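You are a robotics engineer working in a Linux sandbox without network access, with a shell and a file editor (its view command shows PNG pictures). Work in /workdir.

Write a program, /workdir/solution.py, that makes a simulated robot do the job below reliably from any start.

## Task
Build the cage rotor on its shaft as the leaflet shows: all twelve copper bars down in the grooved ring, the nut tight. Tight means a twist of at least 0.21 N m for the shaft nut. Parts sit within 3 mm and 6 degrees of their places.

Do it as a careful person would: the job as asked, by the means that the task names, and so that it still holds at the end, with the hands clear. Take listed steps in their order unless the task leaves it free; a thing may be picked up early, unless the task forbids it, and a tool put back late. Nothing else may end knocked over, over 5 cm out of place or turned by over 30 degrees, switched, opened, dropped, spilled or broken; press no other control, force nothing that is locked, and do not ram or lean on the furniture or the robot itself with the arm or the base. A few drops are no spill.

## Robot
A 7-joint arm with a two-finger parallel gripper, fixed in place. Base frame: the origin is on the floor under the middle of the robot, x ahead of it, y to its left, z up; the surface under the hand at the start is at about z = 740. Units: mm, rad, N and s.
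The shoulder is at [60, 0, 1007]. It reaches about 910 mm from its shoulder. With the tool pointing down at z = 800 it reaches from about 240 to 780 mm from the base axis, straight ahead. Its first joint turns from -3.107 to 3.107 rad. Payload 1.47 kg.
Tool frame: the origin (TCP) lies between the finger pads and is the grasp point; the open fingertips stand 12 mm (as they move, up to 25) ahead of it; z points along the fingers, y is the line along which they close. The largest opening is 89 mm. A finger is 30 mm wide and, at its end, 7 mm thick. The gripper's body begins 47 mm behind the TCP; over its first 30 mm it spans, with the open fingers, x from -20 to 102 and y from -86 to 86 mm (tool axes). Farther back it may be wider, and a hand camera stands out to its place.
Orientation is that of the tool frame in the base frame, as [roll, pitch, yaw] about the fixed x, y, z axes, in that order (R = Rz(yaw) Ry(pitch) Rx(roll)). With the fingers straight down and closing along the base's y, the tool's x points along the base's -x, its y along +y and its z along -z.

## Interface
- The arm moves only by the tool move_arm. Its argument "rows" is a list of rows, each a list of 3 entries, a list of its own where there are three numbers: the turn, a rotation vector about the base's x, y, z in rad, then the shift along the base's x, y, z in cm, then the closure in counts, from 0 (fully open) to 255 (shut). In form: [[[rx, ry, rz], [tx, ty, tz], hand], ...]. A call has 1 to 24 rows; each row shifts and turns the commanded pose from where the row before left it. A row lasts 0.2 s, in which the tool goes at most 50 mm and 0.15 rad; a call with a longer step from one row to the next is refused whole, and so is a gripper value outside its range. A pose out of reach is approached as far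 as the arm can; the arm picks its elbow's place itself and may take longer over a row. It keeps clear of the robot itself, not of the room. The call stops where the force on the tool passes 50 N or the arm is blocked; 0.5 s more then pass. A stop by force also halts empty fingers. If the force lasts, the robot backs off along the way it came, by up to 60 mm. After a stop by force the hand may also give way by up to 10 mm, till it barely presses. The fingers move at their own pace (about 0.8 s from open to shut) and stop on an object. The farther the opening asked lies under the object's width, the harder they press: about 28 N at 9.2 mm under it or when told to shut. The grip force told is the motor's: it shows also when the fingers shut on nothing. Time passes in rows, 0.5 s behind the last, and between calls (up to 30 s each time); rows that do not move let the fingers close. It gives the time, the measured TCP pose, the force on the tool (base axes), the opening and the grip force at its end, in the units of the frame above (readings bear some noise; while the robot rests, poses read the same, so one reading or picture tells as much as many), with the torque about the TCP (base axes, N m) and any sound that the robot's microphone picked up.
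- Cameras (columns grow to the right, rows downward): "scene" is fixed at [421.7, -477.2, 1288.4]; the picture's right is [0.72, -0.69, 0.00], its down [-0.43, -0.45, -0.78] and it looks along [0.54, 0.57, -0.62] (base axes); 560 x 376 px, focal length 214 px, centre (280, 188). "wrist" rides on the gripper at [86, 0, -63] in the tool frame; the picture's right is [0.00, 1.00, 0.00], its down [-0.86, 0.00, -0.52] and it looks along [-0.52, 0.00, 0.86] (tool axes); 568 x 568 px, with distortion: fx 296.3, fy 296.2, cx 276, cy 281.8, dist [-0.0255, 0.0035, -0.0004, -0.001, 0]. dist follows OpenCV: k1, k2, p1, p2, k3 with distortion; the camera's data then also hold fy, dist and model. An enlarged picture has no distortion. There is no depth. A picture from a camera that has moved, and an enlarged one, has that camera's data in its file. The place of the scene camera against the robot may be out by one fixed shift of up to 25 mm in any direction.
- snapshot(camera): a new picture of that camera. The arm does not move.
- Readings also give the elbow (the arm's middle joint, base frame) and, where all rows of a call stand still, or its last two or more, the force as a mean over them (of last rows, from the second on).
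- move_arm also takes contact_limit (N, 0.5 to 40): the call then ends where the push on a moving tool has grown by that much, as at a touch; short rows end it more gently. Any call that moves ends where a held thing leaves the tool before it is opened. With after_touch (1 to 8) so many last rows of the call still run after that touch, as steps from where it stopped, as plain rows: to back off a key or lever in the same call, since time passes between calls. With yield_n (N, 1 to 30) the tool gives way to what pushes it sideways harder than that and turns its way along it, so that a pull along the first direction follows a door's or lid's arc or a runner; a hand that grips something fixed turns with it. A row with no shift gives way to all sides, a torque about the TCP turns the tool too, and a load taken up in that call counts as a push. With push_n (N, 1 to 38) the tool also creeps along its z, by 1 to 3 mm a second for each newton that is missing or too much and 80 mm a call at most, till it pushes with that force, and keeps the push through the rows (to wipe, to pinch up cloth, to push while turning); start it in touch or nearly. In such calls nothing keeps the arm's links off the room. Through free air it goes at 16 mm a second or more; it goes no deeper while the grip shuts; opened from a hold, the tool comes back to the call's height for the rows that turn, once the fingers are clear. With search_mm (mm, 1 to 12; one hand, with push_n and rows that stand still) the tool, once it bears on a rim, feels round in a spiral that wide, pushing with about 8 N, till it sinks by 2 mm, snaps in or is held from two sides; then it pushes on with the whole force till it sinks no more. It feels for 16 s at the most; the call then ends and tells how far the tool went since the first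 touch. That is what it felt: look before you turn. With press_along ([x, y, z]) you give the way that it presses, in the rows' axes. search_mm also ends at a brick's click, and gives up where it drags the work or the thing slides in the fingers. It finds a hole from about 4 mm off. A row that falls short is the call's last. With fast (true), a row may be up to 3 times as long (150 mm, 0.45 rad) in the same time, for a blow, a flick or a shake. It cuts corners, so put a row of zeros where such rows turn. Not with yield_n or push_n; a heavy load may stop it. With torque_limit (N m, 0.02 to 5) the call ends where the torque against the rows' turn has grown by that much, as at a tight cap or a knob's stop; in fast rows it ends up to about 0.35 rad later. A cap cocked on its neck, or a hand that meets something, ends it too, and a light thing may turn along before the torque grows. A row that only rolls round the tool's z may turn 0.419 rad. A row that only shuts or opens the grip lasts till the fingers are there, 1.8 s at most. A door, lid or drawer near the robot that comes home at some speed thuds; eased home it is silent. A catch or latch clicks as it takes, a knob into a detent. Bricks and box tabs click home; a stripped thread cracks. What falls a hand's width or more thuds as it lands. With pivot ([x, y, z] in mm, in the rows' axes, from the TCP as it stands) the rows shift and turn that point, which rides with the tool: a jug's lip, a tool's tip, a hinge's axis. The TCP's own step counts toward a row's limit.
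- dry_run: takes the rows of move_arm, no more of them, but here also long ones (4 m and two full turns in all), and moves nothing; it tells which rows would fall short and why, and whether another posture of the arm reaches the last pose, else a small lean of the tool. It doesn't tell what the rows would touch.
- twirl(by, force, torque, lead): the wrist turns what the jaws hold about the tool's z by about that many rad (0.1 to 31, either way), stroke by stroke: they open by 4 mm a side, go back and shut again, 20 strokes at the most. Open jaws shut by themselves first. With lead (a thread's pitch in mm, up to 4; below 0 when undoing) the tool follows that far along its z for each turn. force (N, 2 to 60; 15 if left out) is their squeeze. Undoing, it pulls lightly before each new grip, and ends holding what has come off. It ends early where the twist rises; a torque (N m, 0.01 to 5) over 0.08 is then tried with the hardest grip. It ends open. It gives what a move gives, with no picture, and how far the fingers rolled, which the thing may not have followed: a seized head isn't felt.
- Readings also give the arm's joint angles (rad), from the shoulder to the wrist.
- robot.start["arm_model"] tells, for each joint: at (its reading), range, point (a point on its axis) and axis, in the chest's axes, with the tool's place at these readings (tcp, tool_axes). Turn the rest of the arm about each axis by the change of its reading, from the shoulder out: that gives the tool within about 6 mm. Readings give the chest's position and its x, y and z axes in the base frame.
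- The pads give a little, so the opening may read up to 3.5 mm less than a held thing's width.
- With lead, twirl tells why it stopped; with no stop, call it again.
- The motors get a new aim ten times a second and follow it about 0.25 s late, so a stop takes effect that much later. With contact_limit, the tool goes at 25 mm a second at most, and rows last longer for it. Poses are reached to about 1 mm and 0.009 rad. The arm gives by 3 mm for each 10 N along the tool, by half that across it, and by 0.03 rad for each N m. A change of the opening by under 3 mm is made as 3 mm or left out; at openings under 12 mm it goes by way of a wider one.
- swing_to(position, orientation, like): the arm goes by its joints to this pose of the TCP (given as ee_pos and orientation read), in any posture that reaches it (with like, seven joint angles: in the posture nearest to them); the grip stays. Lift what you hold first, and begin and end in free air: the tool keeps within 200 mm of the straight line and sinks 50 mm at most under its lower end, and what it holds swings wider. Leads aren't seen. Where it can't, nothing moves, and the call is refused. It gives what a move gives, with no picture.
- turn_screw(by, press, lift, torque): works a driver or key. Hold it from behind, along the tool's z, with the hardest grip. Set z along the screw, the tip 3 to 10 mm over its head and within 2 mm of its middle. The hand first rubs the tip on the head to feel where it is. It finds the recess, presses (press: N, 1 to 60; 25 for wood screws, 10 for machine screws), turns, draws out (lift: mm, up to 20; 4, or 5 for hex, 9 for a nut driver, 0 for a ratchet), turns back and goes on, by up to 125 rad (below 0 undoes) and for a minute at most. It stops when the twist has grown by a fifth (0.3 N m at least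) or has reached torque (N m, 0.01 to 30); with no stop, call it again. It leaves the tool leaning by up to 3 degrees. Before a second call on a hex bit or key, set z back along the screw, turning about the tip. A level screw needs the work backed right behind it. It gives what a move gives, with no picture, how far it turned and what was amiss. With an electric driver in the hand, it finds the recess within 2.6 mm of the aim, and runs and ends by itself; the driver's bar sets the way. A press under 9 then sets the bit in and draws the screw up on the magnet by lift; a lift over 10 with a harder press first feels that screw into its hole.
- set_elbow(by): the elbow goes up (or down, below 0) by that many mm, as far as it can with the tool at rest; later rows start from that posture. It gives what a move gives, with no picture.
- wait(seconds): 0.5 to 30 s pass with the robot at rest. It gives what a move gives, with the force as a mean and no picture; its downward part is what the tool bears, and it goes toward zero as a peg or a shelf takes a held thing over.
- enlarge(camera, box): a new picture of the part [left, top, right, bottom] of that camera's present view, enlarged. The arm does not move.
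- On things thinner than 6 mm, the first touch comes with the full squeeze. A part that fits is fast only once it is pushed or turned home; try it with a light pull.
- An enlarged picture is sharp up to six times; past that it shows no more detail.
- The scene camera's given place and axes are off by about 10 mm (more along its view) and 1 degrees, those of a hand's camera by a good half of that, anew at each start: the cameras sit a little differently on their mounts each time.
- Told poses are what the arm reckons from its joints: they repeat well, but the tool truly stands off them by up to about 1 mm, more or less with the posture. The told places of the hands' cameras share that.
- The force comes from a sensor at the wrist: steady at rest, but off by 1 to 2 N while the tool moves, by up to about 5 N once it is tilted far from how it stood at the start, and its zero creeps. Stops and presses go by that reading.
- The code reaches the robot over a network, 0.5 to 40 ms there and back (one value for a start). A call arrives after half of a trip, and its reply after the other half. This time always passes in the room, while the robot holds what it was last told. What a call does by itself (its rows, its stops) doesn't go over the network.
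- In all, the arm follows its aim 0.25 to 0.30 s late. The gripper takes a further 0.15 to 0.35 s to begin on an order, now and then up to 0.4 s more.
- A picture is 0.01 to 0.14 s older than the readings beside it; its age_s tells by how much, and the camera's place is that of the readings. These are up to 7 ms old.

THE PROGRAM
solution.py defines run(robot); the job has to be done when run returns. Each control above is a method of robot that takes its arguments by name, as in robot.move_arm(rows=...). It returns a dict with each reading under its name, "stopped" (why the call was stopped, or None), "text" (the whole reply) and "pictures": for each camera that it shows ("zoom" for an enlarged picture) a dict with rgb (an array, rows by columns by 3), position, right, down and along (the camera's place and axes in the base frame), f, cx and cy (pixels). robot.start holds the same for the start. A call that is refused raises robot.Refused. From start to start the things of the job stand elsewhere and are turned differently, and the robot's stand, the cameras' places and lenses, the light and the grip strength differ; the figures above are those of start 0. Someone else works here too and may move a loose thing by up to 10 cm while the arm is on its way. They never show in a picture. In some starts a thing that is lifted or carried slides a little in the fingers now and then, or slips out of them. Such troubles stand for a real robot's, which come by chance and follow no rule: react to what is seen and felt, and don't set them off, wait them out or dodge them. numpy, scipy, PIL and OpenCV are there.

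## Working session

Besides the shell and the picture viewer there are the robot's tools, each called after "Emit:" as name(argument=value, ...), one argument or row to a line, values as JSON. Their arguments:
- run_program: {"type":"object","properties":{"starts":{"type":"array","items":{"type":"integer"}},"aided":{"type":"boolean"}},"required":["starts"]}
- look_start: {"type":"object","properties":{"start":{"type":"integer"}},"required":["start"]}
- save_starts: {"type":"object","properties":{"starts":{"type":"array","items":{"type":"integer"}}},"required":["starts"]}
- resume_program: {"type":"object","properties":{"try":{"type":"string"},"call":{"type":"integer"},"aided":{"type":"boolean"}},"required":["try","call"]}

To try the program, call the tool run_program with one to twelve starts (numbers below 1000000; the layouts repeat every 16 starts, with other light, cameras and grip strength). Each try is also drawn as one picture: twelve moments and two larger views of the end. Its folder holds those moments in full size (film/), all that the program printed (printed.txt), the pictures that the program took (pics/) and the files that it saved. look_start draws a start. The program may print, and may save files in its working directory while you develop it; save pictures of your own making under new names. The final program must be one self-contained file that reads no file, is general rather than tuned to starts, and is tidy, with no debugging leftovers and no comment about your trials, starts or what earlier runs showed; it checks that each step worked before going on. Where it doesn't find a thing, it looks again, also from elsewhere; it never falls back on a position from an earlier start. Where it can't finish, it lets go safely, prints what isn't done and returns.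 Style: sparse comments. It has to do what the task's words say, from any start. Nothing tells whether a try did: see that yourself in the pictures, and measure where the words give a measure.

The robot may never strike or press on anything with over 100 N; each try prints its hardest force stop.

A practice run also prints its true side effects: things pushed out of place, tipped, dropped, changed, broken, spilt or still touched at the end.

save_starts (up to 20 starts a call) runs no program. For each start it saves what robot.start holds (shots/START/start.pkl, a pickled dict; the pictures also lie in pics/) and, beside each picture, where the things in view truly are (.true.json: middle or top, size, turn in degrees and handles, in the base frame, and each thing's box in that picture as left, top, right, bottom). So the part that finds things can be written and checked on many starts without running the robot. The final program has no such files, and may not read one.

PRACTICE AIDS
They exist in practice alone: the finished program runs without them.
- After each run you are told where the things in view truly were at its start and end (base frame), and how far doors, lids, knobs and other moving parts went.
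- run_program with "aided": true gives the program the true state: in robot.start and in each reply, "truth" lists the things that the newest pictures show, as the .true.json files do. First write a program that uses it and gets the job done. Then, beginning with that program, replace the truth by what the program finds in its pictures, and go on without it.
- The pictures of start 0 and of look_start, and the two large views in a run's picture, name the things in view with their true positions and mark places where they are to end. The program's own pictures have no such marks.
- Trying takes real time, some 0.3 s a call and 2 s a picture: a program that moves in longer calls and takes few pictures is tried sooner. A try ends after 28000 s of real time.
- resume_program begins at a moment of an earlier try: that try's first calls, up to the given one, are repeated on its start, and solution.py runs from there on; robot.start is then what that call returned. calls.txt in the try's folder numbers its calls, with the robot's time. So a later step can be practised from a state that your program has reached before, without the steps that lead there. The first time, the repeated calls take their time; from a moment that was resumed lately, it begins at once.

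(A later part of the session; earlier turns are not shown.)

```bash
cd /workdir; cat src/f_job.py
```

```text
# ---------------------------------------------------------------- handling

BAR_GRIP, BAR_ASIDE = 25.0, 7.0
STIFFNESS = 6.7
PAST_SHAFT = np.radians(36)  # at this tilt the shaft passes between the palm and the camera
LOOKOUTS = (0, 380), (0.25, 460), (-0.27, 300), (0.6, 340), (-0.55, 440)
DITHER = [(0, 0, 0)] + [sign * np.array(step) for step in ((0.7, 0, 0.02), (0, 0.8, 0.05), (1.5, 0, 0.09), (0, 1.8, 0.035),
                                                           (3, 0, 0.13), (4.5, 0, 0.07)) for sign in (1, -1)]


class Lost(Failed):
    """A thing isn't where it was last seen, or has left the hand."""


def seat_tilt(kind):
    """The grooved ring has no guide on its way down, so it is carried all the way."""
    return PAST_SHAFT if kind is GROOVED else 0.0


def ring_grasp(thing, yaw, tilt):
    """The stance that takes a flat ring by its rim, with the pads' lowest corner just off the table."""
    kind = thing.kind
    tip, gap = finger_tip(2 * kind.radius), min(kind.gap, 1.5) if tilt else kind.gap
    corner = tip * np.sin(tilt) - 15 * np.cos(tilt)
    ahead = corner + min(15 * np.cos(tilt), 0.25 * kind.height / max(np.tan(tilt), 1e-6))
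    rise = gap - kind.height / 2 + tip * np.cos(tilt) + 15 * np.sin(tilt)
    return stance(thing.place - ahead * heading(yaw) + rise * Z, yaw, tilt)


def cross_grasp(bar, yaw, tilt, along):
    """The stance that takes a fallen bar across, that far from its middle toward the camera."""
    axis = bar.pose[:3, 2] * np.sign(bar.pose[:3, 2] @ heading(yaw))
    return ring_grasp(Thing(LYING_BAR, upright(bar.place + along * axis)), yaw, tilt)


def gripping(point, held_at, yaw, tilt):
    """The stance that has the point at a given place in the tool's frame."""
    q = stance(point, yaw, tilt)
    return shifted(q, -frame_of(q)[:3, :3] @ held_at)


class Hand:
    """Moves about the bench, looks at things, takes them and puts them down."""

    def __init__(self, robot):
        self.robot, self.arm, self.bench = robot, Arm(robot), Bench()
        self.held = None
        self.key = self.holes = 0.0

    def hole(self, index):
        return self.bench.shaft + HOLE_CIRCLE * heading(self.holes + HOLE_ANGLES[index])

    # ------------------------------------------------------------ moving

    def load(self):
        points = hand_points(self.arm.opening)
        return np.vstack([points, carry(self.held.pose, part_points(self.held.kind))]) if self.held else points

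    def check_hold(self):
        if self.held and abs(self.arm.opening - 2 * self.held.kind.radius + 0.5) > 3.5:
            kind, self.held = self.held.kind, None
            raise Lost(f'the {kind.name} is not in the hand')

    def go(self, *goals, **options):
        done = self.arm.move(*goals, **options)
        self.check_hold()
        return done

    def feel(self, *goals, limit=8, step=5):
        """Goes slowly through the stances and stops at a touch."""
        return self.go(*goals, step=step, contact_limit=limit, rest=1)

    def travel(self, goal):
        for _ in range(3):
            if self.go(*self.bench.route(self.arm.aim, goal, self.load()), rest=1):
                return
            self.unwind()
        raise Failed('the arm cannot get there')

    def unwind(self):
        """Brings the arm back to its plain posture, in free air."""
        log('UNWIND', self.arm.reply['joint angles'])  #D
        self.rise_to(SHAFT_TOP + 70)
        self.go(*(pulled_in(q) for q in stepped([self.arm.aim, HOME], 45, 0.145)))
        self.arm.home()
        self.check_hold()

    def rise(self, by):
        self.go(*(pulled_in(q) for q in stepped([self.arm.aim, shifted(self.arm.aim, by * Z)], 45, 1)), rest=1)

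    def rise_to(self, height):
        """Goes up till all of the hand and its load is over that height."""
        missing = height - carry(frame_of(self.arm.aim), self.load())[:, 2].min()
        if missing > 0:
            self.rise(missing)

    def holding(self, pose):
        """The stance that puts the held part at the pose."""
        return stance_of(pose @ inverse(self.held.pose))

    def shut_on(self, thing):
        pose = inverse(frame_of(self.arm.aim)) @ thing.pose
        pose[1, 3] = 0
        self.arm.grip(2 * thing.kind.radius - 11)
        self.held = Thing(thing.kind, pose)
        self.check_hold()

    def let_go(self):
        width, self.held = 2 * self.held.kind.radius, None
        self.arm.grip(width + 9)

    # ------------------------------------------------------------ looking round

    def overview(self, turn, radius):
        views = []
        for angle in sorted(np.array([0.38, -0.15, -0.68]) + turn, key=lambda a: a * np.sign(-self.arm.aim[1])):
            goal = stance(np.r_[SHOULDER[:2], 1100] + radius * heading(angle), angle, 0.62)
            if self.bench.fixture is None:
                self.arm.move(goal, rest=1)
            else:
                self.travel(goal)
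            views += [self.arm.picture(box) for box in ((0, 0, 0.58, 0.58), (0.42, 0, 1, 0.58), (0.25, 0.35, 0.75, 0.85))]
        return views

    def find_fixture(self, views):
        found = [entry for view in views for entry in fixtures_in(view)]
        if not found:
            return False
        pose = max(found, key=lambda entry: entry[0])[1]
        fixture = upright(np.r_[pose[:2, 3], TABLE], bearing(pose[:, 0]))
        shaft, sights = fixture[:3, 3] * [1, 1, 0], []
        side = np.sign(self.arm.aim[3] - azimuth(shaft)) or 1
        for turn, back, up in ((2.6, 0, 60), (1.3, 30, 60), (0, 0, 75), (0, 40, 60), (-1.3, -10, 85), (-2.6, 40, 60)):
            yaw = azimuth(shaft) + side * turn
            self.arm.move(pulled_in(stance(shaft + (SHAFT_TOP + up) * Z + back * heading(yaw), yaw)), rest=1)
            sights.append(self.arm.look([shaft + SHAFT_TOP * Z, shaft + PLATE_TOP * Z], np.array([[30], [75]])))
        self.bench.fixture = calibrate(sights, fixture)
        if self.bench.fixture is None:
            self.arm.mount[:] = 0
            return False
        self.key = self.holes = key_bearing(sights, self.bench.fixture)
        log('key at', np.degrees(self.key))  #D
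        return True

    def take_stock(self, views):
        bench = self.bench
        if bench.leaflet is None:
            bench.leaflet = leaflet_in(views, bench.shaft)
        racks = [entry for view in views for entry in racks_in(view)]
        if racks:
            pose = max(racks, key=lambda entry: entry[0])[1]
            bench.rack = upright(np.r_[pose[:2, 3], RACK_TOP], bearing(pose[:, 0]))
            holes = map(bench.rack_hole, range(12))
            bench.stock = {i for i, hole in enumerate(holes) if stands_in(views, hole) and bench.unrefuted(BAR, hole)}
        bench.loose, bench.doubt = [], False
        things = [thing for view in views for thing in flat_parts(view) if thing.score > 0.75]
        bench.loose = distinct([t for t in things if bench.distance(t.place[None]) > 8 and bench.unrefuted(t.kind, t.place)])
        log('rack', bench.rack[:3, 3], bench.stock, 'loose', [(t.kind.name[:5], t.place[:2].round(1).tolist(), round(t.score, 2)) for t in bench.loose])  #D

    def sight(self, place, aside):
        """A picture of the place from that side, or as near to it as the arm can."""
        outward = azimuth(place)
        wanted = place + rotation(outward * Z) @ aside
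        easy = np.r_[SHOULDER[:2], 1080] + rotation(outward * Z) @ [480, aside[1], 0]
        for eye in np.linspace(wanted, easy, 16):
            axes = frame_of(stance(place, outward))[:3, :3]
            axes = rotation(swing(axes @ [-0.2, 0, 1], place - eye)) @ axes
            q = stance_of(frame(eye - axes @ self.arm.camera[:3, 3], axes))
            if reachable(q) and self.bench.room(q, self.load()) > 25:
                break
        self.travel(q)
        return self.arm.look(place + 20 * Z, 100)

    def hunt(self, kind, count, views):
        """Looks closely at what the views leave unexplained, till the count of parts is known."""
        bench, visited = self.bench, []
        places = [place for view in views for place in strange_patches(view, kind, bench.explains)[1]]
        places = [place for place in places if 200 < norm((place - SHOULDER)[:2]) < 900]
        places.sort(key=lambda place: -sum(np.exp(-norm(place - other) / 40) for other in places))
        log('hunt', kind.name, np.array(places)[:, :2].round().tolist() if places else None)  #D
        for place in places:
            if bench.count(kind) < count and len(visited) < 5 and all(norm(place - other) > 70 for other in visited):
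                visited.append(place)
                sights = [self.sight(place, aside) for aside in ((-90, 130, 240), (60, 0, 260), (-90, -130, 240))]
                thing = fit_fallen(sights, [strange_patches(view, kind, bench.explains)[0] for view in sights], kind, place)
                if thing.score > 0.4:
                    bench.loose.append(thing)

    def find(self, kind, count):
        """Makes sure that one of the count parts that are left is known; looks again from elsewhere if need be."""
        bench = self.bench
        for lookout in LOOKOUTS:
            if bench.count(kind) and not bench.doubt:
                return
            views = self.overview(*lookout)
            if bench.fixture is not None or self.find_fixture(views):
                self.take_stock(views)
                if bench.count(kind) < count:
                    self.hunt(kind, count, views)
        if not bench.count(kind):
            raise Failed('the fixture was not found' if bench.fixture is None else f'no {kind.name} was found')

    # ------------------------------------------------------------ looking closely

    def look_at_flat(self, thing):
        """Corrects a flat part's pose from close by."""
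        kind = thing.kind
        view = self.arm.look(thing.place, kind.radius + 16)
        seen = fit_flat(view, kind, thing.place, 8)
        if seen.score > 0.6:
            seen = judged(view, kind, refine(view, part_shape(kind), seen.pose, MOVE_TURN, 0.4))
        log('flat', kind.name, seen.place, seen.place - thing.place, seen.score)  #D
        if seen.score < 0.7:
            self.bench.refuted.append((kind, thing.place))
            raise Lost(f'the {kind.name} is not where it was')
        thing.pose = upright(np.r_[seen.place[:2], thing.place[2]], bearing(seen.pose[:, 0]))
        if kind is PACK:
            marks = keyway_marks(view, seen.pose)
            log('   keyway', np.sort(marks)[::-1][:3])  #D
            thing.pose = thing.pose @ upright([0, 0, 0], HOLE_ANGLES[marks.argmax()])

    def picture_of_held(self):
        expected = self.arm.tool @ self.held.pose
        if self.held.kind is BAR:
            return self.arm.look(carry(expected, [40 * Z, -60 * Z]), 9)
        return self.arm.look(expected[:3, 3], self.held.kind.radius + 12)

    def look_in_hand(self):
        """Corrects the held part's pose in the hand."""
        kind, view = self.held.kind, self.picture_of_held()
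        seen = fit_held_bar(view, self.held.pose) if kind is BAR else fit_held_ring(view, kind, self.held.pose)
        pose = inverse(view.tool) @ seen.pose
        log('in hand', kind.name, seen.score, pose[:3, 3], pose[:3, 3] - self.held.place, np.degrees(turn_of(pose[:3, :3] @ self.held.pose[:3, :3].T)), 'SLIDE' * (norm(pose[:3, 3] - self.held.place) > 2.5))  #D
        if seen.score > 0.55:
            self.held.pose = pose

    def look_at_foot(self):
        """A bar that bears on the stack beside its hole has its foot where the line of sight meets the stack."""
        view = self.picture_of_held()
        expected = view.tool @ self.held.pose
        seen, contrast = foot_in_sight(view, expected)
        foot = view.on_plane(view.project(seen), STACK_TOP)[0]
        off_hole = min(norm((foot - self.hole(index))[:2]) for index in range(12))
        log('   foot', foot - carry(expected, -37 * Z), 'off hole', off_hole, contrast)  #D
        if contrast > 0.55 and off_hole > 1.5 and norm(foot - carry(expected, -37 * Z)) < 12:
            self.held.pose = inverse(view.tool) @ swung_to(foot, expected, view.tool)

    # ------------------------------------------------------------ taking and putting down

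    def grasps(self, thing, tilt):
        """Stances at that tilt which close the fingers across the part, each with what it costs later on."""
        if thing.kind is BAR:
            for yaw, along in itertools.product(bearing(thing.pose[:, 2]) + np.array([0, np.pi]), (27, 13, 0, -13, -27)):
                q = cross_grasp(thing, yaw, tilt, along)
                yield q, 0 if self.fit_to_seat(thing, q) else 8
            return
        level = tilt_of(thing.pose) < 0.1
        for yaw in azimuth(thing.place) + np.arange(-2.8, 2.81, 0.14) if level else bearing(thing.pose[:, 2]) + np.array([0, np.pi]):
            q = ring_grasp(thing, yaw, tilt)
            at_shaft = abs(wrap(q[3] + self.key - bearing(thing.pose[:, 0]) - azimuth(self.bench.shaft)))
            if thing.kind is not PACK or not self.fit_to_seat(thing, q):
                yield q, 0
            elif at_shaft < 2.7:
                yield q, 0.4 * at_shaft

    @staticmethod
    def fit_to_seat(thing, grasp):
        """Whether a part taken with this grasp can go onto the rotor as it is."""
        if thing.kind is BAR:
            middle = carry(inverse(frame_of(grasp)), thing.place)
            return norm(middle - [0, 0, 22]) > 22 and middle[0] < 0 and middle[2] > 20
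        return not thing.fallen and abs(norm(grasp[4:]) - seat_tilt(thing.kind)) < 0.01

    def choose_grasp(self, thing):
        """The stance and opening with the most room, with the tilt that the shaft asks for if the arm can; or None."""
        width, options = 2 * thing.kind.radius, []
        hands = {slack: hand_points(width + slack) for slack in (16, 8)}
        for rank, tilt in enumerate([0 if thing.fallen else seat_tilt(thing.kind), *np.radians([0, 12, 20, 28, 34, 40, 46, 52])]):
            detour = 8 + 4 * tilt if rank else 0
            if options and min(option[0] for option in options) < detour:
                break
            for q, later in self.grasps(thing, tilt):
                if reachable(q, 10) and reachable(shifted(q, 30 * Z), 10):
                    for slack, points in hands.items():
                        room = self.bench.room(q, points, thing)
                        cost = detour + later + 0.6 * abs(q[3] - azimuth(q)) + 2 * (slack < 10) + max(0, 8 - room)
                        if room > -1.5 * thing.fallen:
                            options.append((cost + 30 * (room < 1 - thing.fallen), room, q, width + slack))
        if not options:
            return None
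        best = min(options, key=lambda option: option[0])
        log('grasp', thing.kind.name, *best)  #D
        return best[2:]

    def hover(self, thing, height):
        chosen = self.choose_grasp(thing)
        if chosen is None:
            raise Lost(f'there is no room round the {thing.kind.name}')
        self.arm.closure = closure_for(chosen[1])
        self.travel(pulled_in(shifted(chosen[0], height * Z)))
        return chosen[0]

    def reach_flat(self, thing):
        self.hover(thing, 90)
        self.look_at_flat(thing)
        grasp = self.hover(thing, 50)
        if not self.feel(shifted(grasp, 30 * Z), grasp):
            raise Lost(f'something is in the way of the {thing.kind.name}')
        self.look_at_flat(thing)
        grasp = ring_grasp(thing, grasp[3], norm(grasp[4:]))
        if norm((grasp - self.arm.aim)[:3]) > 1.5:
            self.feel(grasp)
        return grasp

    def reach_fallen(self, thing):
        """For a bar, the fingertips go down to what it lies on."""
        grasp = self.hover(thing, 50)
        self.feel(shifted(grasp, 30 * Z), shifted(grasp, -3 * Z * (thing.kind is BAR)), limit=4, step=3)
        self.arm.picture()
        if self.arm.aim[2] > grasp[2] + 3:
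            raise Lost(f'something is in the way of the {thing.kind.name}')
        if thing.kind is BAR and thing.pose[:3, 2] @ heading(grasp[3]) < 0:
            thing.pose = thing.pose @ np.diag([1.0, -1, -1, 1])
        return grasp

    def take(self, kind, count, near_yaw=0.0):
        """Takes one of the count parts that are left as the rotor asks for, by way of a better spot if need be."""
        bench = self.bench
        for _ in range(4):
            self.find(kind, count)
            if self.arm.wound_up:
                self.unwind()
            things = sorted(bench.lying(kind), key=lambda t: -1 if t.fallen else norm(t.place - SHOULDER) + 2000 * (1 - t.score))
            thing = next(filter(self.choose_grasp, things), None)
            if thing is None and kind is BAR and bench.stock:
                return self.take_from_rack(near_yaw)
            if thing is None:
                raise Lost(f'there is no way to take the {kind.name}')
            grasp = self.reach_fallen(thing) if thing.fallen else self.reach_flat(thing)
            bench.loose.remove(thing)
            self.shut_on(thing)
            self.rise(30)
            if self.fit_to_seat(thing, grasp):
                return None
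            self.set_down()
        raise Failed(f'the {kind.name} cannot be taken the right way')

    def free_spots(self, radius):
        """Places on the table within easy reach, the near and roomy ones first."""
        spots = []
        for distance, angle in itertools.product(np.arange(440, 660, 25), np.arange(-0.9, 0.7, 0.06)):
            place = np.r_[SHOULDER[:2], TABLE] + distance * heading(angle)
            room = self.bench.distance(np.array([place + 5 * Z, place + 60 * Z]))
            if room > radius + 25 and self.bench.near_shaft(place):
                spots.append((norm((place - self.arm.aim[:3])[:2]) + 6 * max(0, 110 - room), place))
        return [place for _, place in sorted(spots, key=lambda spot: spot[0])]

    def resting(self, place):
        """How far from flat the held part can be laid on the place, and the stance for it; or None."""
        kind, options = self.held.kind, []
        part, hand = carry(self.held.pose, part_points(kind)), hand_points(2 * kind.radius)
        for tilt in np.radians(np.arange(-30, 59, 2)):
            q = gripping(place, self.held.place, azimuth(place), tilt)
            part_low, hand_low = (carry(frame_of(q), points)[:, 2].min() for points in (part, hand))
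            fall, up = max(0, part_low - hand_low + 1), (frame_of(q) @ self.held.pose)[2, 2]
            askew = np.arcsin(abs(up)) if kind is BAR else np.arccos(up if kind is GROOVED else abs(up))
            options.append((askew + 0.02 * fall, shifted(q, (TABLE - part_low + fall) * Z)))
        usable = (option for option in sorted(options, key=lambda option: option[0]) if reachable(option[1]))
        best = next(usable, None)
        return best if best and self.bench.room(best[1], hand_points(2 * kind.radius + 10)) > 12 else None

    def set_down(self):
        """Puts the held part on a free spot, as flat as the hand allows."""
        kind = self.held.kind
        self.look_in_hand()
        spots = self.free_spots(max(kind.radius, kind.height / 2))
        options = list(itertools.islice(filter(None, map(self.resting, spots)), 12))
        if not options:
            raise Failed('there is no free spot on the table')
        least = min(askew for askew, _ in options)
        askew, q = next(option for option in options if option[0] < least + 0.03)
        log('set down', kind.name, askew, q)  #D
        self.travel(shifted(q, 25 * Z))
        self.feel(shifted(q, -2 * Z), limit=4, step=3)
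        pose = frame_of(q) @ self.held.pose
        self.let_go()
        self.rise(40)
        if kind is BAR or askew > 0.15:
            self.bench.doubt = True
        else:
            self.bench.loose.append(Thing(kind, upright(np.r_[pose[:2, 3], TABLE + kind.height / 2], bearing(pose[:, 0])), 1.0))

    # ------------------------------------------------------------ bars in the rack

    def bar_grasp(self, top, index, near_yaw):
        points, options = hand_points(17), []
        for tilt in np.radians([0, 7, 14, 21, 28, 35]):
            for turn in np.arange(-2.8, 2.81, 0.1):
                q = gripping(top, [-BAR_ASIDE, 0, finger_tip(6) - BAR_GRIP], azimuth(top) + turn, tilt)
                if reachable(q) and reachable(shifted(q, 40 * Z)):
                    room = self.bench.room(q, points, index)
                    options.append((abs(q[3] - near_yaw) + 30 * tilt + 3 * max(0, 5 - room), q))
            if options and min(option[0] for option in options) < 6 + 30 * tilt:
                break
        if not options:
            raise Failed('a bar stands out of reach')
        return min(options, key=lambda option: option[0])[1]

    def take_from_rack(self, near_yaw):
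        bench = self.bench
        index = min(bench.stock, key=lambda i: norm(bench.rack_hole(i)[:2] - SHOULDER[:2]))
        top = bench.rack_hole(index) + (BAR_IN_RACK + BAR.height - RACK_TOP) * Z
        grasp = self.bar_grasp(top, index, near_yaw)
        self.arm.closure = closure_for(17)
        self.travel(shifted(grasp, 38 * Z))
        bar = fit_standing_bar(self.arm.look([top, top - 50 * Z], 10), top, RACK_TOP, grid((0, 6, 0.5), (1, 6, 0.5)), SLIDE)
        log('bar', index, bar.place + 37 * Z - top, bar.score, grasp[3:])  #D
        if bar.score < 0.5:
            bench.refuted.append((BAR, top))
            raise Lost('a bar is not where it was')
        grasp = shifted(grasp, bar.place + 37 * Z - top)
        if not self.feel(shifted(grasp, 25 * Z), grasp, limit=6):
            raise Lost('something is in the way of a bar')
        self.arm.picture()
        bench.stock.discard(index)
        self.shut_on(bar)
        self.rise(40)

    # ------------------------------------------------------------ feeding parts in

    def feed(self, wanted, entry, engaged, lowest):
        """Lowers the held part from the entry to lowest(), or till it binds under the height where it is engaged.

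        wanted(height) is the stance that has the part's underside there. Tells whether it went in.
        """
        def bottom():
            return carry(frame_of(self.arm.aim) @ self.held.pose, -self.held.kind.height / 2 * Z)[2]

        self.travel(wanted(SHAFT_TOP + 18))
        self.look_in_hand()
        self.go(wanted(max(bottom(), SHAFT_TOP + 10)), rest=1)
        free, deepest, tries = self.arm.force, np.inf, 0
        if not self.feel(wanted(entry + 4)):
            self.rise(5)
        while tries < len(DITHER):
            if self.held.kind is not BAR or deepest == np.inf and bottom() > entry:
                self.look_in_hand()
            else:
                self.arm.picture()
            floor, (along, across, turn) = lowest(), DITHER[tries]
            goal = floor if bottom() < floor + 60 else bottom() - 42
            give = (self.arm.force - free) * [1, 1, 0] / STIFFNESS
            aside = np.r_[give + rotation(self.arm.aim[3] * Z) @ [along, across, 0], turn * bool(self.held.kind.hole), 0, 0]
            log('   feed from', bottom(), 'to', goal, 'fix', (wanted(bottom()) - self.arm.aim) * LEVERS, 'aside', aside)  #D
            if self.feel(wanted(bottom()) + aside, wanted(goal) + aside, step=4) and goal > floor:
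                continue
            if bottom() < max(floor + 2, engaged):
                return True
            log('TOUCH at', bottom(), self.arm.force - free)  #D
            tries = 0 if bottom() + 3 < deepest < np.inf else tries + 1
            if self.held.kind is BAR:
                self.look_at_foot()
            deepest = min(deepest, bottom())
            self.rise(3)
        return False
```

```bash
cd /workdir; cat src/g_build.py src/z_run.py; cat build.py; cat dev/ed.py
```

```text
# ---------------------------------------------------------------- the job

TIGHT, AIMED_TWIST = 0.21, 0.28


class Job(Hand):
    def __init__(self, robot):
        super().__init__(robot)
        self.empty = set(range(12))
        self.done = 0

    def recover(self, trouble):
        """Gets clear after a surprise; what was known of the loose things no longer counts."""
        print(f'{trouble}; looking again')
        log('LOST', trouble)  #D
        self.rise_to(SHAFT_TOP + 10)
        self.bench.doubt = True

    # ------------------------------------------------------------ rings

    def over_shaft(self, bottom):
        """The stance that holds the ring level on the shaft's axis, turned to fit, its underside at that height."""
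        kind, axes = self.held.kind, (frame_of(stance(self.bench.shaft, azimuth(self.bench.shaft))) @ self.held.pose)[:3, :3]
        yaw = bearing(rotation(swing(axes[:, 2], Z)) @ axes[:, 0])
        if kind.hole:
            yaw += wrap(self.holes - yaw, 2 * np.pi if kind is PACK else np.pi / 6)
        return self.holding(upright(self.bench.shaft + (bottom + kind.height / 2) * Z, yaw))

    def release_height(self, seat):
        """How low the held ring can be taken before the hand meets the shaft or the rotor."""
        points = carry(frame_of(self.over_shaft(seat)), hand_points(2 * self.held.kind.radius + 2))
        return seat + max(0.3, self.bench.headroom(points))

    def look_on_shaft(self, kind, seat):
        """The ring of that kind on the shaft, on its seat or higher; None if there is none."""
        shaft = self.bench.shaft
        seated = upright(shaft + (seat + kind.height / 2) * Z, self.holes)
        if norm((self.arm.aim[:3] - shaft)[:2]) > 15 or norm(self.arm.aim[4:]) > 0.2:
            self.travel(stance(shaft + (SHAFT_TOP + 45) * Z, azimuth(shaft)))
        view = self.arm.look(carry(seated, [0 * Z, 12 * Z]), kind.radius + 8)
        seen = fit_on_shaft(view, kind, seated, 3)
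        if seen.score < 0.75:
            self.travel(stance(shaft + (SHAFT_TOP + 70) * Z, azimuth(shaft)))
            view = self.arm.look([seated[:3, 3], shaft + (SHAFT_TOP + 10) * Z], kind.radius + 10)
            seen = max((fit_on_shaft(view, kind, seated, reach) for reach in (3, SHAFT_TOP - seat)),
                       key=lambda fit: fit.score * (fit.place[2] > seated[2, 3] - 3))
        log('on shaft', kind.name, seen.score, seen.place - seated[:3, 3], np.degrees(wrap(bearing(seen.pose[:, 0]) - self.holes, np.pi / 6)))  #D
        return seen if seen.score > 0.72 and seen.place[2] > seated[2, 3] - 3 else None

    def take_back(self, thing):
        """Takes a ring that hangs too high or askew off the shaft again."""
        grasp = ring_grasp(thing, azimuth(self.bench.shaft), PAST_SHAFT)
        self.arm.closure = closure_for(2 * thing.kind.radius + 16)
        self.travel(np.r_[grasp[:2], SHAFT_TOP + 45, grasp[3:]])
        self.feel(grasp)
        self.shut_on(thing)
        self.rise_to(SHAFT_TOP + 8)
        self.set_down()

    def put_on(self, kind, seat, engaged):
        """Feeds the held ring onto the shaft, or else puts it back on the table."""
        if self.feed(self.over_shaft, SHAFT_TOP, engaged, lambda: self.release_height(seat)):
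            self.let_go()
            self.rise_to(SHAFT_TOP + 18)
        else:
            self.rise_to(SHAFT_TOP + 8)
            self.set_down()

    def seated(self, kind, seat):
        """Whether a ring of the kind lies on that seat; one that hangs higher is taken off again."""
        seen = self.look_on_shaft(kind, seat)
        if seen is None:
            self.bench.doubt = True
            return False
        if norm(seen.place - self.bench.shaft - (seat + kind.height / 2) * Z) > 2.7 or tilt_of(seen.pose) > 0.06:
            self.take_back(seen)
            return False
        self.bench.rotor_top = max(self.bench.rotor_top, seat + kind.height)
        if kind is PACK:
            self.holes += wrap(bearing(seen.pose[:, 0]) - self.holes, np.pi / 6) / 2
        return True

    def mount(self, kind, seat, engaged, count=1):
        offered = False
        for _ in range(10):
            try:
                if offered and self.seated(kind, seat):
                    return
                offered = False
                self.take(kind, count)
                offered = True
                self.put_on(kind, seat, engaged)
            except Lost as trouble:
                self.recover(trouble)
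        raise Failed(f'the {kind.name} would not go on')

    # ------------------------------------------------------------ bars

    def hole_yaw(self, index):
        easiest = azimuth(self.bench.shaft)
        return easiest + np.clip(wrap(self.holes + HOLE_ANGLES[index] - easiest), -2.7, 2.7)

    def bar_over(self, place, yaw, bottom):
        """The stance that stands the held bar upright at the place, the tool's x toward yaw."""
        along = self.held.pose[:3, 2]
        q = stance(place, yaw, np.arctan2(along[0], -along[2]))
        return shifted(q, bottom * Z - frame_of(q)[:3, :3] @ carry(self.held.pose, -37 * Z))

    def bar_release(self, place, yaw):
        points = carry(frame_of(self.bar_over(place, yaw, BAR_SEAT)), hand_points(10))
        return BAR_SEAT + max(0.3, self.bench.headroom(points))

    def choose_hole(self, preferred):
        """The empty hole and yaw at which the held bar goes deepest."""
        options = []
        for index, turn in itertools.product(self.empty, np.arange(-3, 3.1, 0.25)):
            yaw = self.hole_yaw(index) + turn
            if all(reachable(self.bar_over(self.hole(index), yaw, z), 4) for z in (BAR_SEAT, STACK_TOP + 18)):
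                cost = self.bar_release(self.hole(index), yaw) + 4 * abs(turn) + 2 * (index != preferred)
                options.append((cost, index, yaw))
        if not options:
            raise Failed('the bar cannot be brought over a hole')
        log('hole', *min(options))  #D
        return min(options)[1:]

    def over_hole(self, index, tips):
        return gripping(self.hole(index) + tips * Z, [-BAR_ASIDE, 0, finger_tip(6)], self.hole_yaw(index), 0)

    def bar_top_in(self, index):
        """How high the bar in that hole stands; None if the hole is empty."""
        top = self.hole(index) + (BAR_SEAT + BAR.height) * Z
        for tips, reach in ((SHAFT_TOP + 15, 4), (SHAFT_TOP + 45, 62)):
            self.travel(self.over_hole(index, tips))
            view = self.arm.look([top - 12 * Z, top + reach * Z], 10)
            bar = fit_standing_bar(view, top + (reach / 2 - 1) * Z, STACK_TOP, grid((2, reach / 2 + 1, 0.4)), [1, 2])
            log('bar in hole', index, bar.score, bar.place[2] + 37 - top[2])  #D
            if bar.score > 0.5:
                return bar.place[2] + BAR.height / 2
        return None

    def settle_bar(self, index):
        """Sees that the hole holds a bar, and pushes it down to the groove if it stands high."""
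        home = BAR_SEAT + BAR.height
        for limit in (8, 14, 20, None):
            top = self.bar_top_in(index)
            if top is None:
                self.bench.doubt = True
                return False
            if top < home + 2.5:
                self.empty.discard(index)
                self.bench.rotor_top = home
                return True
            if limit:
                self.arm.grip(0)
                self.travel(self.over_hole(index, top + 6))
                self.feel(self.over_hole(index, home + 0.3), limit=limit, step=3)
                self.rise_to(SHAFT_TOP + 15)
        raise Failed('a bar would not go down')

    def put_in(self, index, yaw):
        """Feeds the held bar into the hole, or else lays it on the table."""
        place = self.hole(index)
        went_in = self.feed(lambda z: self.bar_over(place, yaw, z), STACK_TOP, STACK_TOP - 12, lambda: self.bar_release(place, yaw))
        if went_in:
            self.let_go()
        self.rise_to(SHAFT_TOP + 15)
        if not went_in:
            self.set_down()

    def add_bar(self):
        index = None
        for _ in range(10):
            try:
                if index is not None and self.settle_bar(index):
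                    return
                index, next_hole = None, min(self.empty, key=self.hole_yaw)
                self.take(BAR, len(self.empty), self.hole_yaw(next_hole))
                index, yaw = self.choose_hole(next_hole)
                self.put_in(index, yaw)
            except Lost as trouble:
                self.recover(trouble)
        raise Failed('a bar could not be put in')

    # ------------------------------------------------------------ the nut

    def twirl(self, by, torque=AIMED_TWIST):
        """Turns the nut; tells whether the twist rose to the torque."""
        self.arm.settle(self.robot.twirl(by=by, force=20, torque=torque, lead=np.sign(by) * THREAD_PITCH))
        self.arm.calls += 1  #D
        log(f'  #{self.arm.calls} twirl', by, self.arm.reply['time'], self.arm.aim, self.arm.reply['fingers rolled'], self.arm.reply['stopped'], self.arm.reply['text'][-200:].split('strokes')[-1])  #D
        self.arm.closure = closure_for(self.arm.opening)
        return 'twist' in (self.arm.reply['stopped'] or '')

    def reach_nut(self, seat):
        """Brings the open fingers round the nut; gives how far it still has to go."""
        shaft = self.bench.shaft
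        self.arm.closure = closure_for(2 * NUT.radius + 10)
        self.travel(stance(shaft + (SHAFT_TOP + 45) * Z, azimuth(shaft)))
        nut = self.look_on_shaft(NUT, seat)
        if nut is None:
            raise Failed('the nut is not on the shaft')
        bottom = max(seat, nut.place[2] - NUT.height / 2)
        grasp = stance(shaft + (bottom + 0.5 + finger_tip(2 * NUT.radius)) * Z, azimuth(shaft))
        self.feel(shifted(grasp, 15 * Z), grasp)
        self.arm.picture()
        self.feel(grasp)
        return bottom - seat

    def tighten(self):
        """The nut is tight when it is down on the collar and has twice stood up to the twist."""
        seat, stops = STACK_TOP + COLLAR.height, 0
        for attempt in range(12):
            gap = self.reach_nut(seat)
            if gap > 2.5 and stops:
                self.twirl(-2 - (NUT_START - seat - gap) / THREAD_PITCH * 2 * np.pi)
                stops = 0
            else:
                stops += self.twirl(min(24, 6 + gap / THREAD_PITCH * 2 * np.pi), AIMED_TWIST if attempt < 6 else 1.15 * TIGHT)
            self.rise_to(SHAFT_TOP + 18)
            if stops >= 2:
                return
        raise Failed('the nut did not come tight')

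    # ------------------------------------------------------------ the whole

    def begin(self):
        self.arm.home()
        self.find(GROOVED, 1)

    def steps(self):
        yield 'finding the parts', self.begin
        yield 'the grooved ring', lambda: self.mount(GROOVED, CHUCK_TOP, SHOULDER_TOP - 4)
        for i in range(4):
            yield f'pack {i + 1}', lambda i=i: self.mount(PACK, SHOULDER_TOP + i * PACK.height, STACK_TOP - 5, 4 - i)
        for i in range(12):
            yield f'bar {i + 1}', self.add_bar
        yield 'the drilled ring', lambda: self.mount(DRILLED, STACK_TOP, STACK_TOP + 8)
        yield 'the collar', lambda: self.mount(COLLAR, STACK_TOP, STACK_TOP + 6)
        yield 'setting the nut on', lambda: self.mount(NUT, NUT_START, NUT_START + 3)
        yield 'tightening the nut', self.tighten

    def put_away(self):
        """Leaves the hand empty and clear; with no free spot, what it holds is lowered till it rests."""
        with contextlib.suppress(Failed, self.robot.Refused):
            if self.held:
                self.rise_to(SHAFT_TOP + 8)
                self.set_down()
        with contextlib.suppress(Failed, self.robot.Refused):
            if self.held:
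                self.feel(np.r_[self.arm.aim[:2], TABLE, self.arm.aim[3:]], limit=4)
                self.let_go()
        with contextlib.suppress(Failed, self.robot.Refused):
            self.rise_to(SHAFT_TOP + 60)

    def build(self):
        steps = list(self.steps())
        try:
            for _, step in steps[self.done:]:
                checkpoint(self)  #D
                step()
                self.done += 1
            print('The rotor is built and the nut is tight.')
        except (Failed, self.robot.Refused) as trouble:
            print(f'Stopped: {trouble}. Not done: {", ".join(name for name, _ in steps[self.done:])}.')
            log('STOPPED', trouble)  #D
        self.put_away()


def checkpoint(job):  #D
    import pickle  #D
    def plain(v):  #D
        if isinstance(v, Kind): return ('KIND', v.name)  #D
        if isinstance(v, (Thing, Bench, Arm)): return ('OBJ', type(v).__name__, {k: plain(x) for k, x in vars(v).items() if k not in ('robot', 'reply')})  #D
        if isinstance(v, (list, tuple)): return [plain(x) for x in v]  #D
        if isinstance(v, dict): return {k: (x[..., :0] if k == 'rgb' else plain(x)) for k, x in v.items()}  #D
        return v  #D
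    log('=== STEP', job.done, 'after call', job.arm.calls)  #D
    pickle.dump({k: plain(v) for k, v in vars(job).items() if k != 'robot'}, open(f'state_{job.arm.calls}.pkl', 'wb'))  #D
#D
#D
def run(robot):
    Job(robot).build()
import sys, glob, re
final = '--final' in sys.argv
files = sorted(glob.glob('/workdir/src/[a-y]_*.py'))
extra = [a for a in sys.argv[1:] if a.endswith('.py')]
text = ''.join(open(f).read() for f in files + (extra or ['/workdir/src/z_run.py']))
if final:
    text = ''.join(l for l in text.splitlines(True) if not l.rstrip().endswith('#D'))
open('/workdir/solution.py', 'w').write(text)
if not final: open('/workdir/dev/sol.py', 'w').write(text)
compile(text, 'solution.py', 'exec')
def sub(path, old, new, count=1):
    t=open(path).read(); assert t.count(old)>=1, (path, old); open(path,'w').write(t.replace(old,new) if count==0 else t.replace(old,new,count))
def cut(path, start, end, new):
    t=open(path).read(); a=t.index(start); b=t.index(end,a); open(path,'w').write(t[:a]+new+t[b:])
C,A,R,F,G=('/workdir/src/'+n+'.py' for n in ('c_find','d_arm','e_room','f_job','g_build'))
H,V='/workdir/src/a_head.py','/workdir/src/b_view.py'
```

```bash
cd /workdir; cat dev/t8.py; for s in 1 6; do echo == $s; grep -E "MOM|twirl|on shaft shaft" runs/013_start$s/log.txt | cut -c1-260; cat runs/013_start$s/printed.txt | tail -20; done
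```

```text
def truth(job, word):
    t = job.arm.robot.snapshot(camera='scene').get('truth') if False else None

def drop(job, place, height, tilt=None, yaw=None):
    """Dev: lets the held thing fall with its middle over the place."""
    q = job.arm.aim
    for t in ([norm(q[4:])] if tilt is None else [tilt, tilt * 0.7, 0]) + [0.3, 0.6]:
        g = gripping(np.r_[place[:2], height], job.held.place, azimuth(place) + (yaw or 0), t)
        while job.bench.room(g, job.load()) < 6 or carry(frame_of(g), job.load())[:, 2].min() < TABLE + 8: g = shifted(g, 4 * Z)
        if reachable(g): break
    else:
        return False
    job.travel(g)
    kind, job.held = job.held.kind, None
    job.arm.grip(min(88, 2 * kind.radius + 25))
    job.recover(f'DROPPED {kind.name} at {place.round()} from {g.round(2)}')
    return True

def nasty(job, rng, kind):
    b = job.bench
    what = rng.choice(['plate', 'rack', 'rackside', 'ring', 'side'] if kind.radius < 20 else ['plate', 'plate', 'rack', 'rackside', 'ring'])
    log('NASTY', kind.name, what)
    if what == 'plate':
        a = rng.uniform(0, 2 * np.pi); d = heading(a); d = d / max(abs(d[0]) / 55, abs(d[1]) / 65)
        return carry(b.fixture, d * (1 + rng.uniform(0, 0.3) * kind.radius / 29)), 790, None
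    if what == 'rack':
        return carry(b.rack, [rng.uniform(-90, 90), rng.uniform(-25, 25), 0]), 835, None
    if what == 'rackside':
        return carry(b.rack, [rng.uniform(-90, 90), rng.choice([-1, 1]) * rng.uniform(36, 55), 0]), 835, None
    if what == 'ring':
        big = [t for t in b.loose if t.kind.radius > 20 and norm(t.place[:2]) < 720] or b.loose
        return big[rng.integers(len(big))].place + rng.uniform(15, 45) * heading(rng.uniform(0, 6.3)), 790, None
    return job.free_spots(30)[0], 800, 1.0

def rings(job, rng):
    job.begin()
    for kind in [PACK, COLLAR, DRILLED, PACK, NUT, GROOVED, PACK, COLLAR, PACK]:
        count = 4 if kind is PACK else 1
        checkpoint(job)
        try:
            for stage in range(2):
                for _ in range(5):
                    try:
                        if stage and kind is PACK:
                            job.find(kind, count)
                            log('PACKS', job.bench.count(kind))
                            if not any(t.fallen for t in job.bench.lying(kind)): break
                        job.take(kind, count)
                        if stage == 0: drop(job, *nasty(job, rng, kind)) or job.set_down()
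                        else: job.set_down()
                        break
                    except Lost as trouble:
                        job.recover(trouble)
                else:
                    raise Failed('too many')
            log('RECOVERED', kind.name)
            print('recovered', kind.name)
        except Failed as trouble:
            log('FAILED', kind.name, trouble); print('failed', kind.name, trouble)
            job.put_away()

def run(robot):
    rng = np.random.default_rng(int(abs(robot.start['ee_pos'][1]) * 10))
    job = Job(robot)
    rings(job, rng)
exec_marker = 0
def nut_test(job):
    seat = STACK_TOP + COLLAR.height
    job.reach_nut(seat)
    log('M0', job.arm.reply['moment'])
    job.arm.grip(0)
    for sign, n in ((-1, 14), (1, 30)):
        for i in range(n):
            job.arm.move(job.arm.aim + [0, 0, 0, sign * 0.012, 0, 0], turn=0.02)
            log('MOM', sign, i, job.arm.reply['moment'], job.arm.reply['orientation'])
    job.arm.grip(40); job.rise_to(SHAFT_TOP + 18)

def bars(job, rng):
    steps = list(job.steps())
    plain_take, plain_grasp, plain_shut = job.take_from_rack, job.bar_grasp, job.shut_on
    mode = [None]
    def take_from_rack(near_yaw):
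        plain_take(near_yaw)
        m, mode[0] = mode[0], None
        if m == 'drop':
            b = job.bench
            what = rng.choice(['rack', 'rackside', 'plate', 'free'])
            place = {'rack': carry(b.rack, [rng.uniform(-90, 90), rng.uniform(-25, 25), 0]),
                     'rackside': carry(b.rack, [rng.uniform(-90, 90), rng.choice([-1, 1]) * rng.uniform(45, 90), 0]),
                     'plate': b.shaft + rng.uniform(60, 110) * heading(rng.uniform(0, 6.3)), 'free': job.free_spots(30)[0]}[what]
            log('NASTY', what)
            if drop(job, place, 880, rng.uniform(0.05, 0.2), rng.uniform(-2, 2)): raise Lost('dev drop')
    def shut_on(thing):
        if thing.kind is BAR and not thing.fallen and mode[0] == 'swing':
            mode[0] = None
            q = job.arm.aim; believed = inverse(frame_of(q)) @ thing.pose
            tilt, up = rng.uniform(-0.22, 0.22), rng.uniform(0, 14)
            log('NASTY swing', np.degrees(tilt), up)
            pivot = carry(frame_of(q), [-7, 0, 14]); R = rotation(tilt * frame_of(q)[:3, 1])
            g = stance_of(frame(pivot + up * Z + R @ (q[:3] - pivot), R @ frame_of(q)[:3, :3]), q[3])
            if reachable(g) and job.bench.room(g, hand_points(17)) > 1:
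                job.feel(g)
            log('   true', (inverse(frame_of(job.arm.aim)) @ thing.pose)[:3, 3])
            plain_shut(thing)
            believed[1, 3] = 0; job.held.pose = believed
        else:
            plain_shut(thing)
    object.__setattr__(job, 'take_from_rack', take_from_rack); job.shut_on = shut_on
    for i, (name, step) in enumerate(steps):
        saved = {k: job.__dict__.pop(k) for k in ('take_from_rack', 'shut_on')}; checkpoint(job); job.__dict__.update(saved)
        if name.startswith('bar'): mode[0] = ['swing', 'drop', 'swing', 'drop', None, 'drop'][i % 6]
        try:
            step()
        except Failed as trouble:
            log('FAILED', name, trouble); print('failed', name, trouble); job.put_away()
            return
        job.done += 1
    print('built')
    nut_test(job)

def run(robot):
    rng = np.random.default_rng(int(abs(robot.start['ee_pos'][1]) * 10))
    job = Job(robot)
    (bars if rng.integers(2) else rings)(job, rng)
== 1
on shaft shaft nut 0.945 [ 0.87 -0.93  1.71] 0.0
on shaft shaft nut 0.922 [ 1.01 -1.18 11.1 ] 0.414
  #694 twirl 24 1213.5 [ 624.5  -130.1   898.1    -3.54    0.      0.  ] 19.024 None : 7
on shaft shaft nut 0.986 [ 1.07 -0.63  6.15] 0.0
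  #701 twirl 24 1296.1 [ 625.9  -130.1   893.4    -2.76    0.01    0.  ] 18.256 the twist at the wrist rose to the torque asked for : 8
on shaft shaft nut 0.949 [ 1.3  -1.06  1.77] 0.0
  #708 twirl 13.399 1318.1 [ 625.1  -130.4   892.8    -0.39   -0.      0.  ] 0.175 the twist at the wrist rose to the torque asked for : 2
on shaft shaft nut 0.974 [ 1.17 -1.14  1.95] 0.0
MOM -1 0 [-0.01, -0.02, 0.17] [3.141, 0.009, -0.232]
MOM -1 1 [-0.05, 0.01, 0.13] [3.141, 0.009, -0.248]
MOM -1 2 [0.09, -0.02, 0.13] [3.142, 0.009, -0.264]
MOM -1 3 [0.07, 0.02, 0.13] [-3.14, 0.009, -0.269]
MOM -1 4 [0.14, -0.02, 0.06] [3.142, 0.009, -0.288]
MOM -1 5 [-0.05, 0.01, 0.04] [-3.14, 0.009, -0.298]
MOM -1 6 [0.09, -0.04, 0.11] [-3.14, 0.009, -0.314]
MOM -1 7 [0.1, -0.03, 0.1] [-3.14, 0.009, -0.321]
MOM -1 8 [0.05, -0.05, 0.11] [-3.14, 0.005, -0.339]
MOM -1 9 [0.14, -0.04, 0.12] [-3.14, 0.007, -0.344]
MOM -1 10 [0.14, -0.02, 0.11] [-3.14, 0.007, -0.36]
MOM -1 11 [0.12, -0.03, 0.15] [-3.14, 0.007, -0.368]
MOM -1 12 [0.0, 0.0, 0.13] [3.142, 0.007, -0.382]
MOM -1 13 [0.09, 0.03, 0.18] [-3.142, 0.007, -0.395]
MOM 1 0 [0.07, -0.03, -0.23] [-3.142, 0.007, -0.393]
MOM 1 1 [0.1, 0.03, -0.21] [3.141, 0.007, -0.38]
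MOM 1 2 [0.06, -0.02, -0.23] [-3.142, 0.009, -0.368]
MOM 1 3 [0.04, 0.0, -0.26] [3.141, 0.009, -0.358]
MOM 1 4 [0.04, -0.02, -0.22] [-3.141, 0.009, -0.346]
MOM 1 5 [0.11, -0.05, -0.25] [-3.141, 0.009, -0.333]
MOM 1 6 [0.02, -0.02, -0.2] [-3.141, 0.009, -0.321]
MOM 1 7 [0.03, 0.0, -0.24] [3.14, 0.009, -0.307]
MOM 1 8 [0.1, 0.0, -0.26] [3.14, 0.009, -0.296]
MOM 1 9 [0.17, -0.09, -0.22] [3.14, 0.009, -0.29]
MOM 1 10 [-0.04, -0.01, -0.14] [3.141, 0.009, -0.27]
MOM 1 11 [0.1, -0.06, -0.16] [3.141, 0.005, -0.26]
MOM 1 12 [0.15, -0.07, -0.16] [-3.141, 0.006, -0.246]
MOM 1 13 [0.01, -0.04, -0.13] [-3.141, 0.005, -0.232]
MOM 1 14 [0.0, 0.03, -0.08] [-3.141, 0.005, -0.227]
MOM 1 15 [0.12, 0.03, -0.16] [3.142, 0.005, -0.209]
MOM 1 16 [0.07, -0.03, -0.17] [3.141, 0.007, -0.2]
MOM 1 17 [0.12, -0.01, -0.15] [3.142, 0.007, -0.185]
MOM 1 18 [0.05, 0.02, -0.16] [-3.141, 0.007, -0.176]
MOM 1 19 [0.11, -0.04, -0.13] [3.141, 0.007, -0.159]
MOM 1 20 [0.11, -0.02, -0.12] [-3.142, 0.007, -0.152]
MOM 1 21 [0.09, -0.02, -0.09] [-3.142, 0.007, -0.136]
MOM 1 22 [0.09, 0.0, -0.09] [-3.141, 0.007, -0.129]
MOM 1 23 [0.07, -0.01, -0.1] [3.142, 0.007, -0.112]
MOM 1 24 [0.08, -0.04, -0.08] [-3.142, 0.007, -0.105]
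MOM 1 25 [0.06, 0.0, -0.09] [-3.141, 0.007, -0.089]
MOM 1 26 [0.12, -0.03, -0.11] [-3.142, 0.007, -0.077]
MOM 1 27 [0.09, -0.06, -0.11] [-3.141, 0.007, -0.065]
MOM 1 28 [0.11, -0.03, -0.1] [-3.141, 0.007, -0.054]
MOM 1 29 [0.08, -0.05, -0.08] [3.141, 0.007, -0.037]
DROPPED copper bar at [ 541. -275.  770.] from [ 5.4203e+02 -2.7771e+02  9.1720e+02 -1.1300e+00 -9.0000e-02 -4.0000e-02]; looking again
dev drop; looking again
DROPPED copper bar at [ 427. -285.  740.] from [ 4.2585e+02 -2.8622e+02  9.1742e+02 -2.5000e+00 -7.0000e-02  1.0000e-01]; looking again
dev drop; looking again
DROPPED copper bar at [ 557. -323.  770.] from [ 5.5687e+02 -3.2596e+02  9.1736e+02 -1.5700e+00 -1.3000e-01 -0.0000e+00]; looking again
dev drop; looking again
DROPPED copper bar at [ 621. -277.  770.] from [ 6.2118e+02 -2.7723e+02  9.1691e+02 -2.4000e-01 -5.0000e-02 -1.9000e-01]; looking again
dev drop; looking again
DROPPED copper bar at [ 601. -266.  770.] from [ 6.0234e+02 -2.6485e+02  9.1767e+02  5.9000e-01  6.0000e-02 -9.0000e-02]; looking again
dev drop; looking again
the copper bar is not in the hand; looking again
built
== 6
on shaft shaft nut 0.96 [0.88 0.12 2.07] 0.0
on shaft shaft nut 0.948 [ 1.64  0.12 12.21] 0.0
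  #675 twirl 24 1123.7 [575.8  -30.   898.8   -2.87  -0.01  -0.  ] 18.5 None : 7
on shaft shaft nut 0.951 [1.32 0.07 7.26] 0.0
  #682 twirl 24 1197.2 [575.3  -30.5  894.8   -2.86   0.01  -0.01] 18.5 None : 7
on shaft shaft nut 0.904 [1.08 0.29 2.68] 0.0
  #689 twirl 17.227 1232.2 [576.   -30.2  893.5    0.16  -0.    -0.  ] 2.845 the twist at the wrist rose to the torque asked for : 4
on shaft shaft nut 0.927 [1.05 0.33 2.37] 0.0
  #696 twirl 15.921 1293.7 [575.3  -30.1  893.5    1.72   0.    -0.  ] 4.084 the twist at the wrist rose to the torque asked for : 7
on shaft shaft nut 0.908 [1.21 0.15 2.67] 0.0
MOM -1 0 [-0.04, -0.09, 0.08] [-3.133, 0.0, -0.068]
MOM -1 1 [0.01, -0.12, 0.12] [-3.135, 0.0, -0.082]
MOM -1 2 [0.08, -0.15, 0.12] [-3.134, 0.0, -0.091]
MOM -1 3 [0.02, -0.15, 0.05] [-3.135, 0.0, -0.108]
MOM -1 4 [0.02, -0.16, 0.08] [-3.135, 0.0, -0.119]
MOM -1 5 [0.1, -0.13, 0.07] [-3.134, 0.0, -0.134]
MOM -1 6 [0.06, -0.13, 0.0] [-3.135, 0.0, -0.141]
MOM -1 7 [0.05, -0.1, 0.1] [-3.134, 0.0, -0.154]
MOM -1 8 [0.05, -0.15, 0.09] [-3.136, 0.0, -0.168]
MOM -1 9 [0.1, -0.14, 0.11] [-3.136, 0.0, -0.176]
MOM -1 10 [-0.03, -0.09, 0.12] [-3.136, 0.0, -0.19]
MOM -1 11 [0.02, -0.11, 0.14] [-3.136, 0.0, -0.199]
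MOM -1 12 [0.01, -0.11, 0.14] [-3.137, -0.002, -0.211]
MOM -1 13 [0.13, -0.11, 0.18] [-3.136, -0.002, -0.223]
MOM 1 0 [-0.04, -0.09, -0.2] [-3.136, -0.002, -0.222]
MOM 1 1 [0.03, -0.08, -0.26] [-3.136, -0.002, -0.217]
MOM 1 2 [0.07, -0.1, -0.29] [-3.138, -0.002, -0.204]
MOM 1 3 [0.21, -0.08, -0.18] [-3.138, -0.002, -0.192]
MOM 1 4 [0.22, -0.09, -0.2] [-3.138, -0.002, -0.178]
MOM 1 5 [0.03, -0.08, -0.31] [-3.138, -0.002, -0.167]
MOM 1 6 [-0.06, -0.03, -0.24] [-3.14, -0.002, -0.155]
MOM 1 7 [-0.04, -0.04, -0.18] [-3.14, -0.002, -0.143]
MOM 1 8 [0.17, -0.09, -0.3] [-3.14, -0.002, -0.133]
MOM 1 9 [0.19, -0.12, -0.25] [-3.14, -0.002, -0.122]
MOM 1 10 [0.06, -0.12, -0.36] [3.142, -0.002, -0.11]
MOM 1 11 [0.09, -0.13, -0.37] [-3.14, -0.002, -0.094]
MOM 1 12 [-0.17, -0.11, -0.21] [-3.138, 0.005, -0.082]
MOM 1 13 [0.12, -0.13, -0.33] [-3.138, 0.005, -0.072]
MOM 1 14 [0.04, -0.17, -0.27] [-3.134, 0.002, -0.059]
MOM 1 15 [-0.05, -0.08, -0.24] [-3.135, 0.002, -0.049]
MOM 1 16 [0.02, -0.12, -0.28] [-3.136, 0.002, -0.035]
MOM 1 17 [0.09, -0.14, -0.31] [-3.136, 0.002, -0.023]
MOM 1 18 [0.03, -0.12, -0.31] [-3.138, 0.002, -0.012]
MOM 1 19 [0.02, -0.13, -0.25] [-3.138, 0.002, 0.0]
MOM 1 20 [-0.05, -0.12, -0.17] [-3.138, 0.001, 0.012]
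MOM 1 21 [0.02, -0.16, -0.29] [-3.138, 0.001, 0.023]
MOM 1 22 [0.05, -0.15, -0.27] [-3.14, 0.001, 0.04]
MOM 1 23 [-0.07, -0.17, -0.18] [-3.14, 0.002, 0.053]
MOM 1 24 [0.08, -0.16, -0.24] [-3.14, 0.002, 0.065]
MOM 1 25 [0.06, -0.19, -0.22] [-3.14, 0.002, 0.077]
MOM 1 26 [0.07, -0.17, -0.28] [-3.14, 0.002, 0.089]
MOM 1 27 [0.1, -0.12, -0.25] [-3.14, 0.002, 0.101]
MOM 1 28 [-0.06, -0.17, -0.22] [-3.135, -0.004, 0.115]
MOM 1 29 [0.01, -0.15, -0.17] [-3.135, -0.004, 0.12]
DROPPED copper bar at [ 563. -264.  770.] from [ 5.6401e+02 -2.6558e+02  9.1736e+02 -1.0200e+00 -1.1000e-01 -7.0000e-02]; looking again
dev drop; looking again
DROPPED copper bar at [ 464. -277.  740.] from [ 4.6746e+02 -2.7590e+02  9.1642e+02  2.5000e-01  2.0000e-02 -9.0000e-02]; looking again
dev drop; looking again
DROPPED copper bar at [ 464. -277.  740.] from [ 4.6494e+02 -2.7882e+02  9.1816e+02 -1.3300e+00 -1.3000e-01 -3.0000e-02]; looking again
dev drop; looking again
DROPPED copper bar at [ 464. -277.  740.] from [ 4.6443e+02 -2.7804e+02  9.1753e+02 -1.5600e+00 -1.3000e-01 -0.0000e+00]; looking again
dev drop; looking again
DROPPED copper bar at [ 616. -197.  770.] from [ 6.1787e+02 -1.9284e+02  9.1658e+02  1.0300e+00  5.0000e-02 -3.0000e-02]; looking again
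dev drop; looking again
DROPPED copper bar at [ 664. -214.  770.] from [ 6.6617e+02 -2.1173e+02  9.1698e+02  9.6000e-01  1.0000e-01 -7.0000e-02]; looking again
dev drop; looking again
built
```

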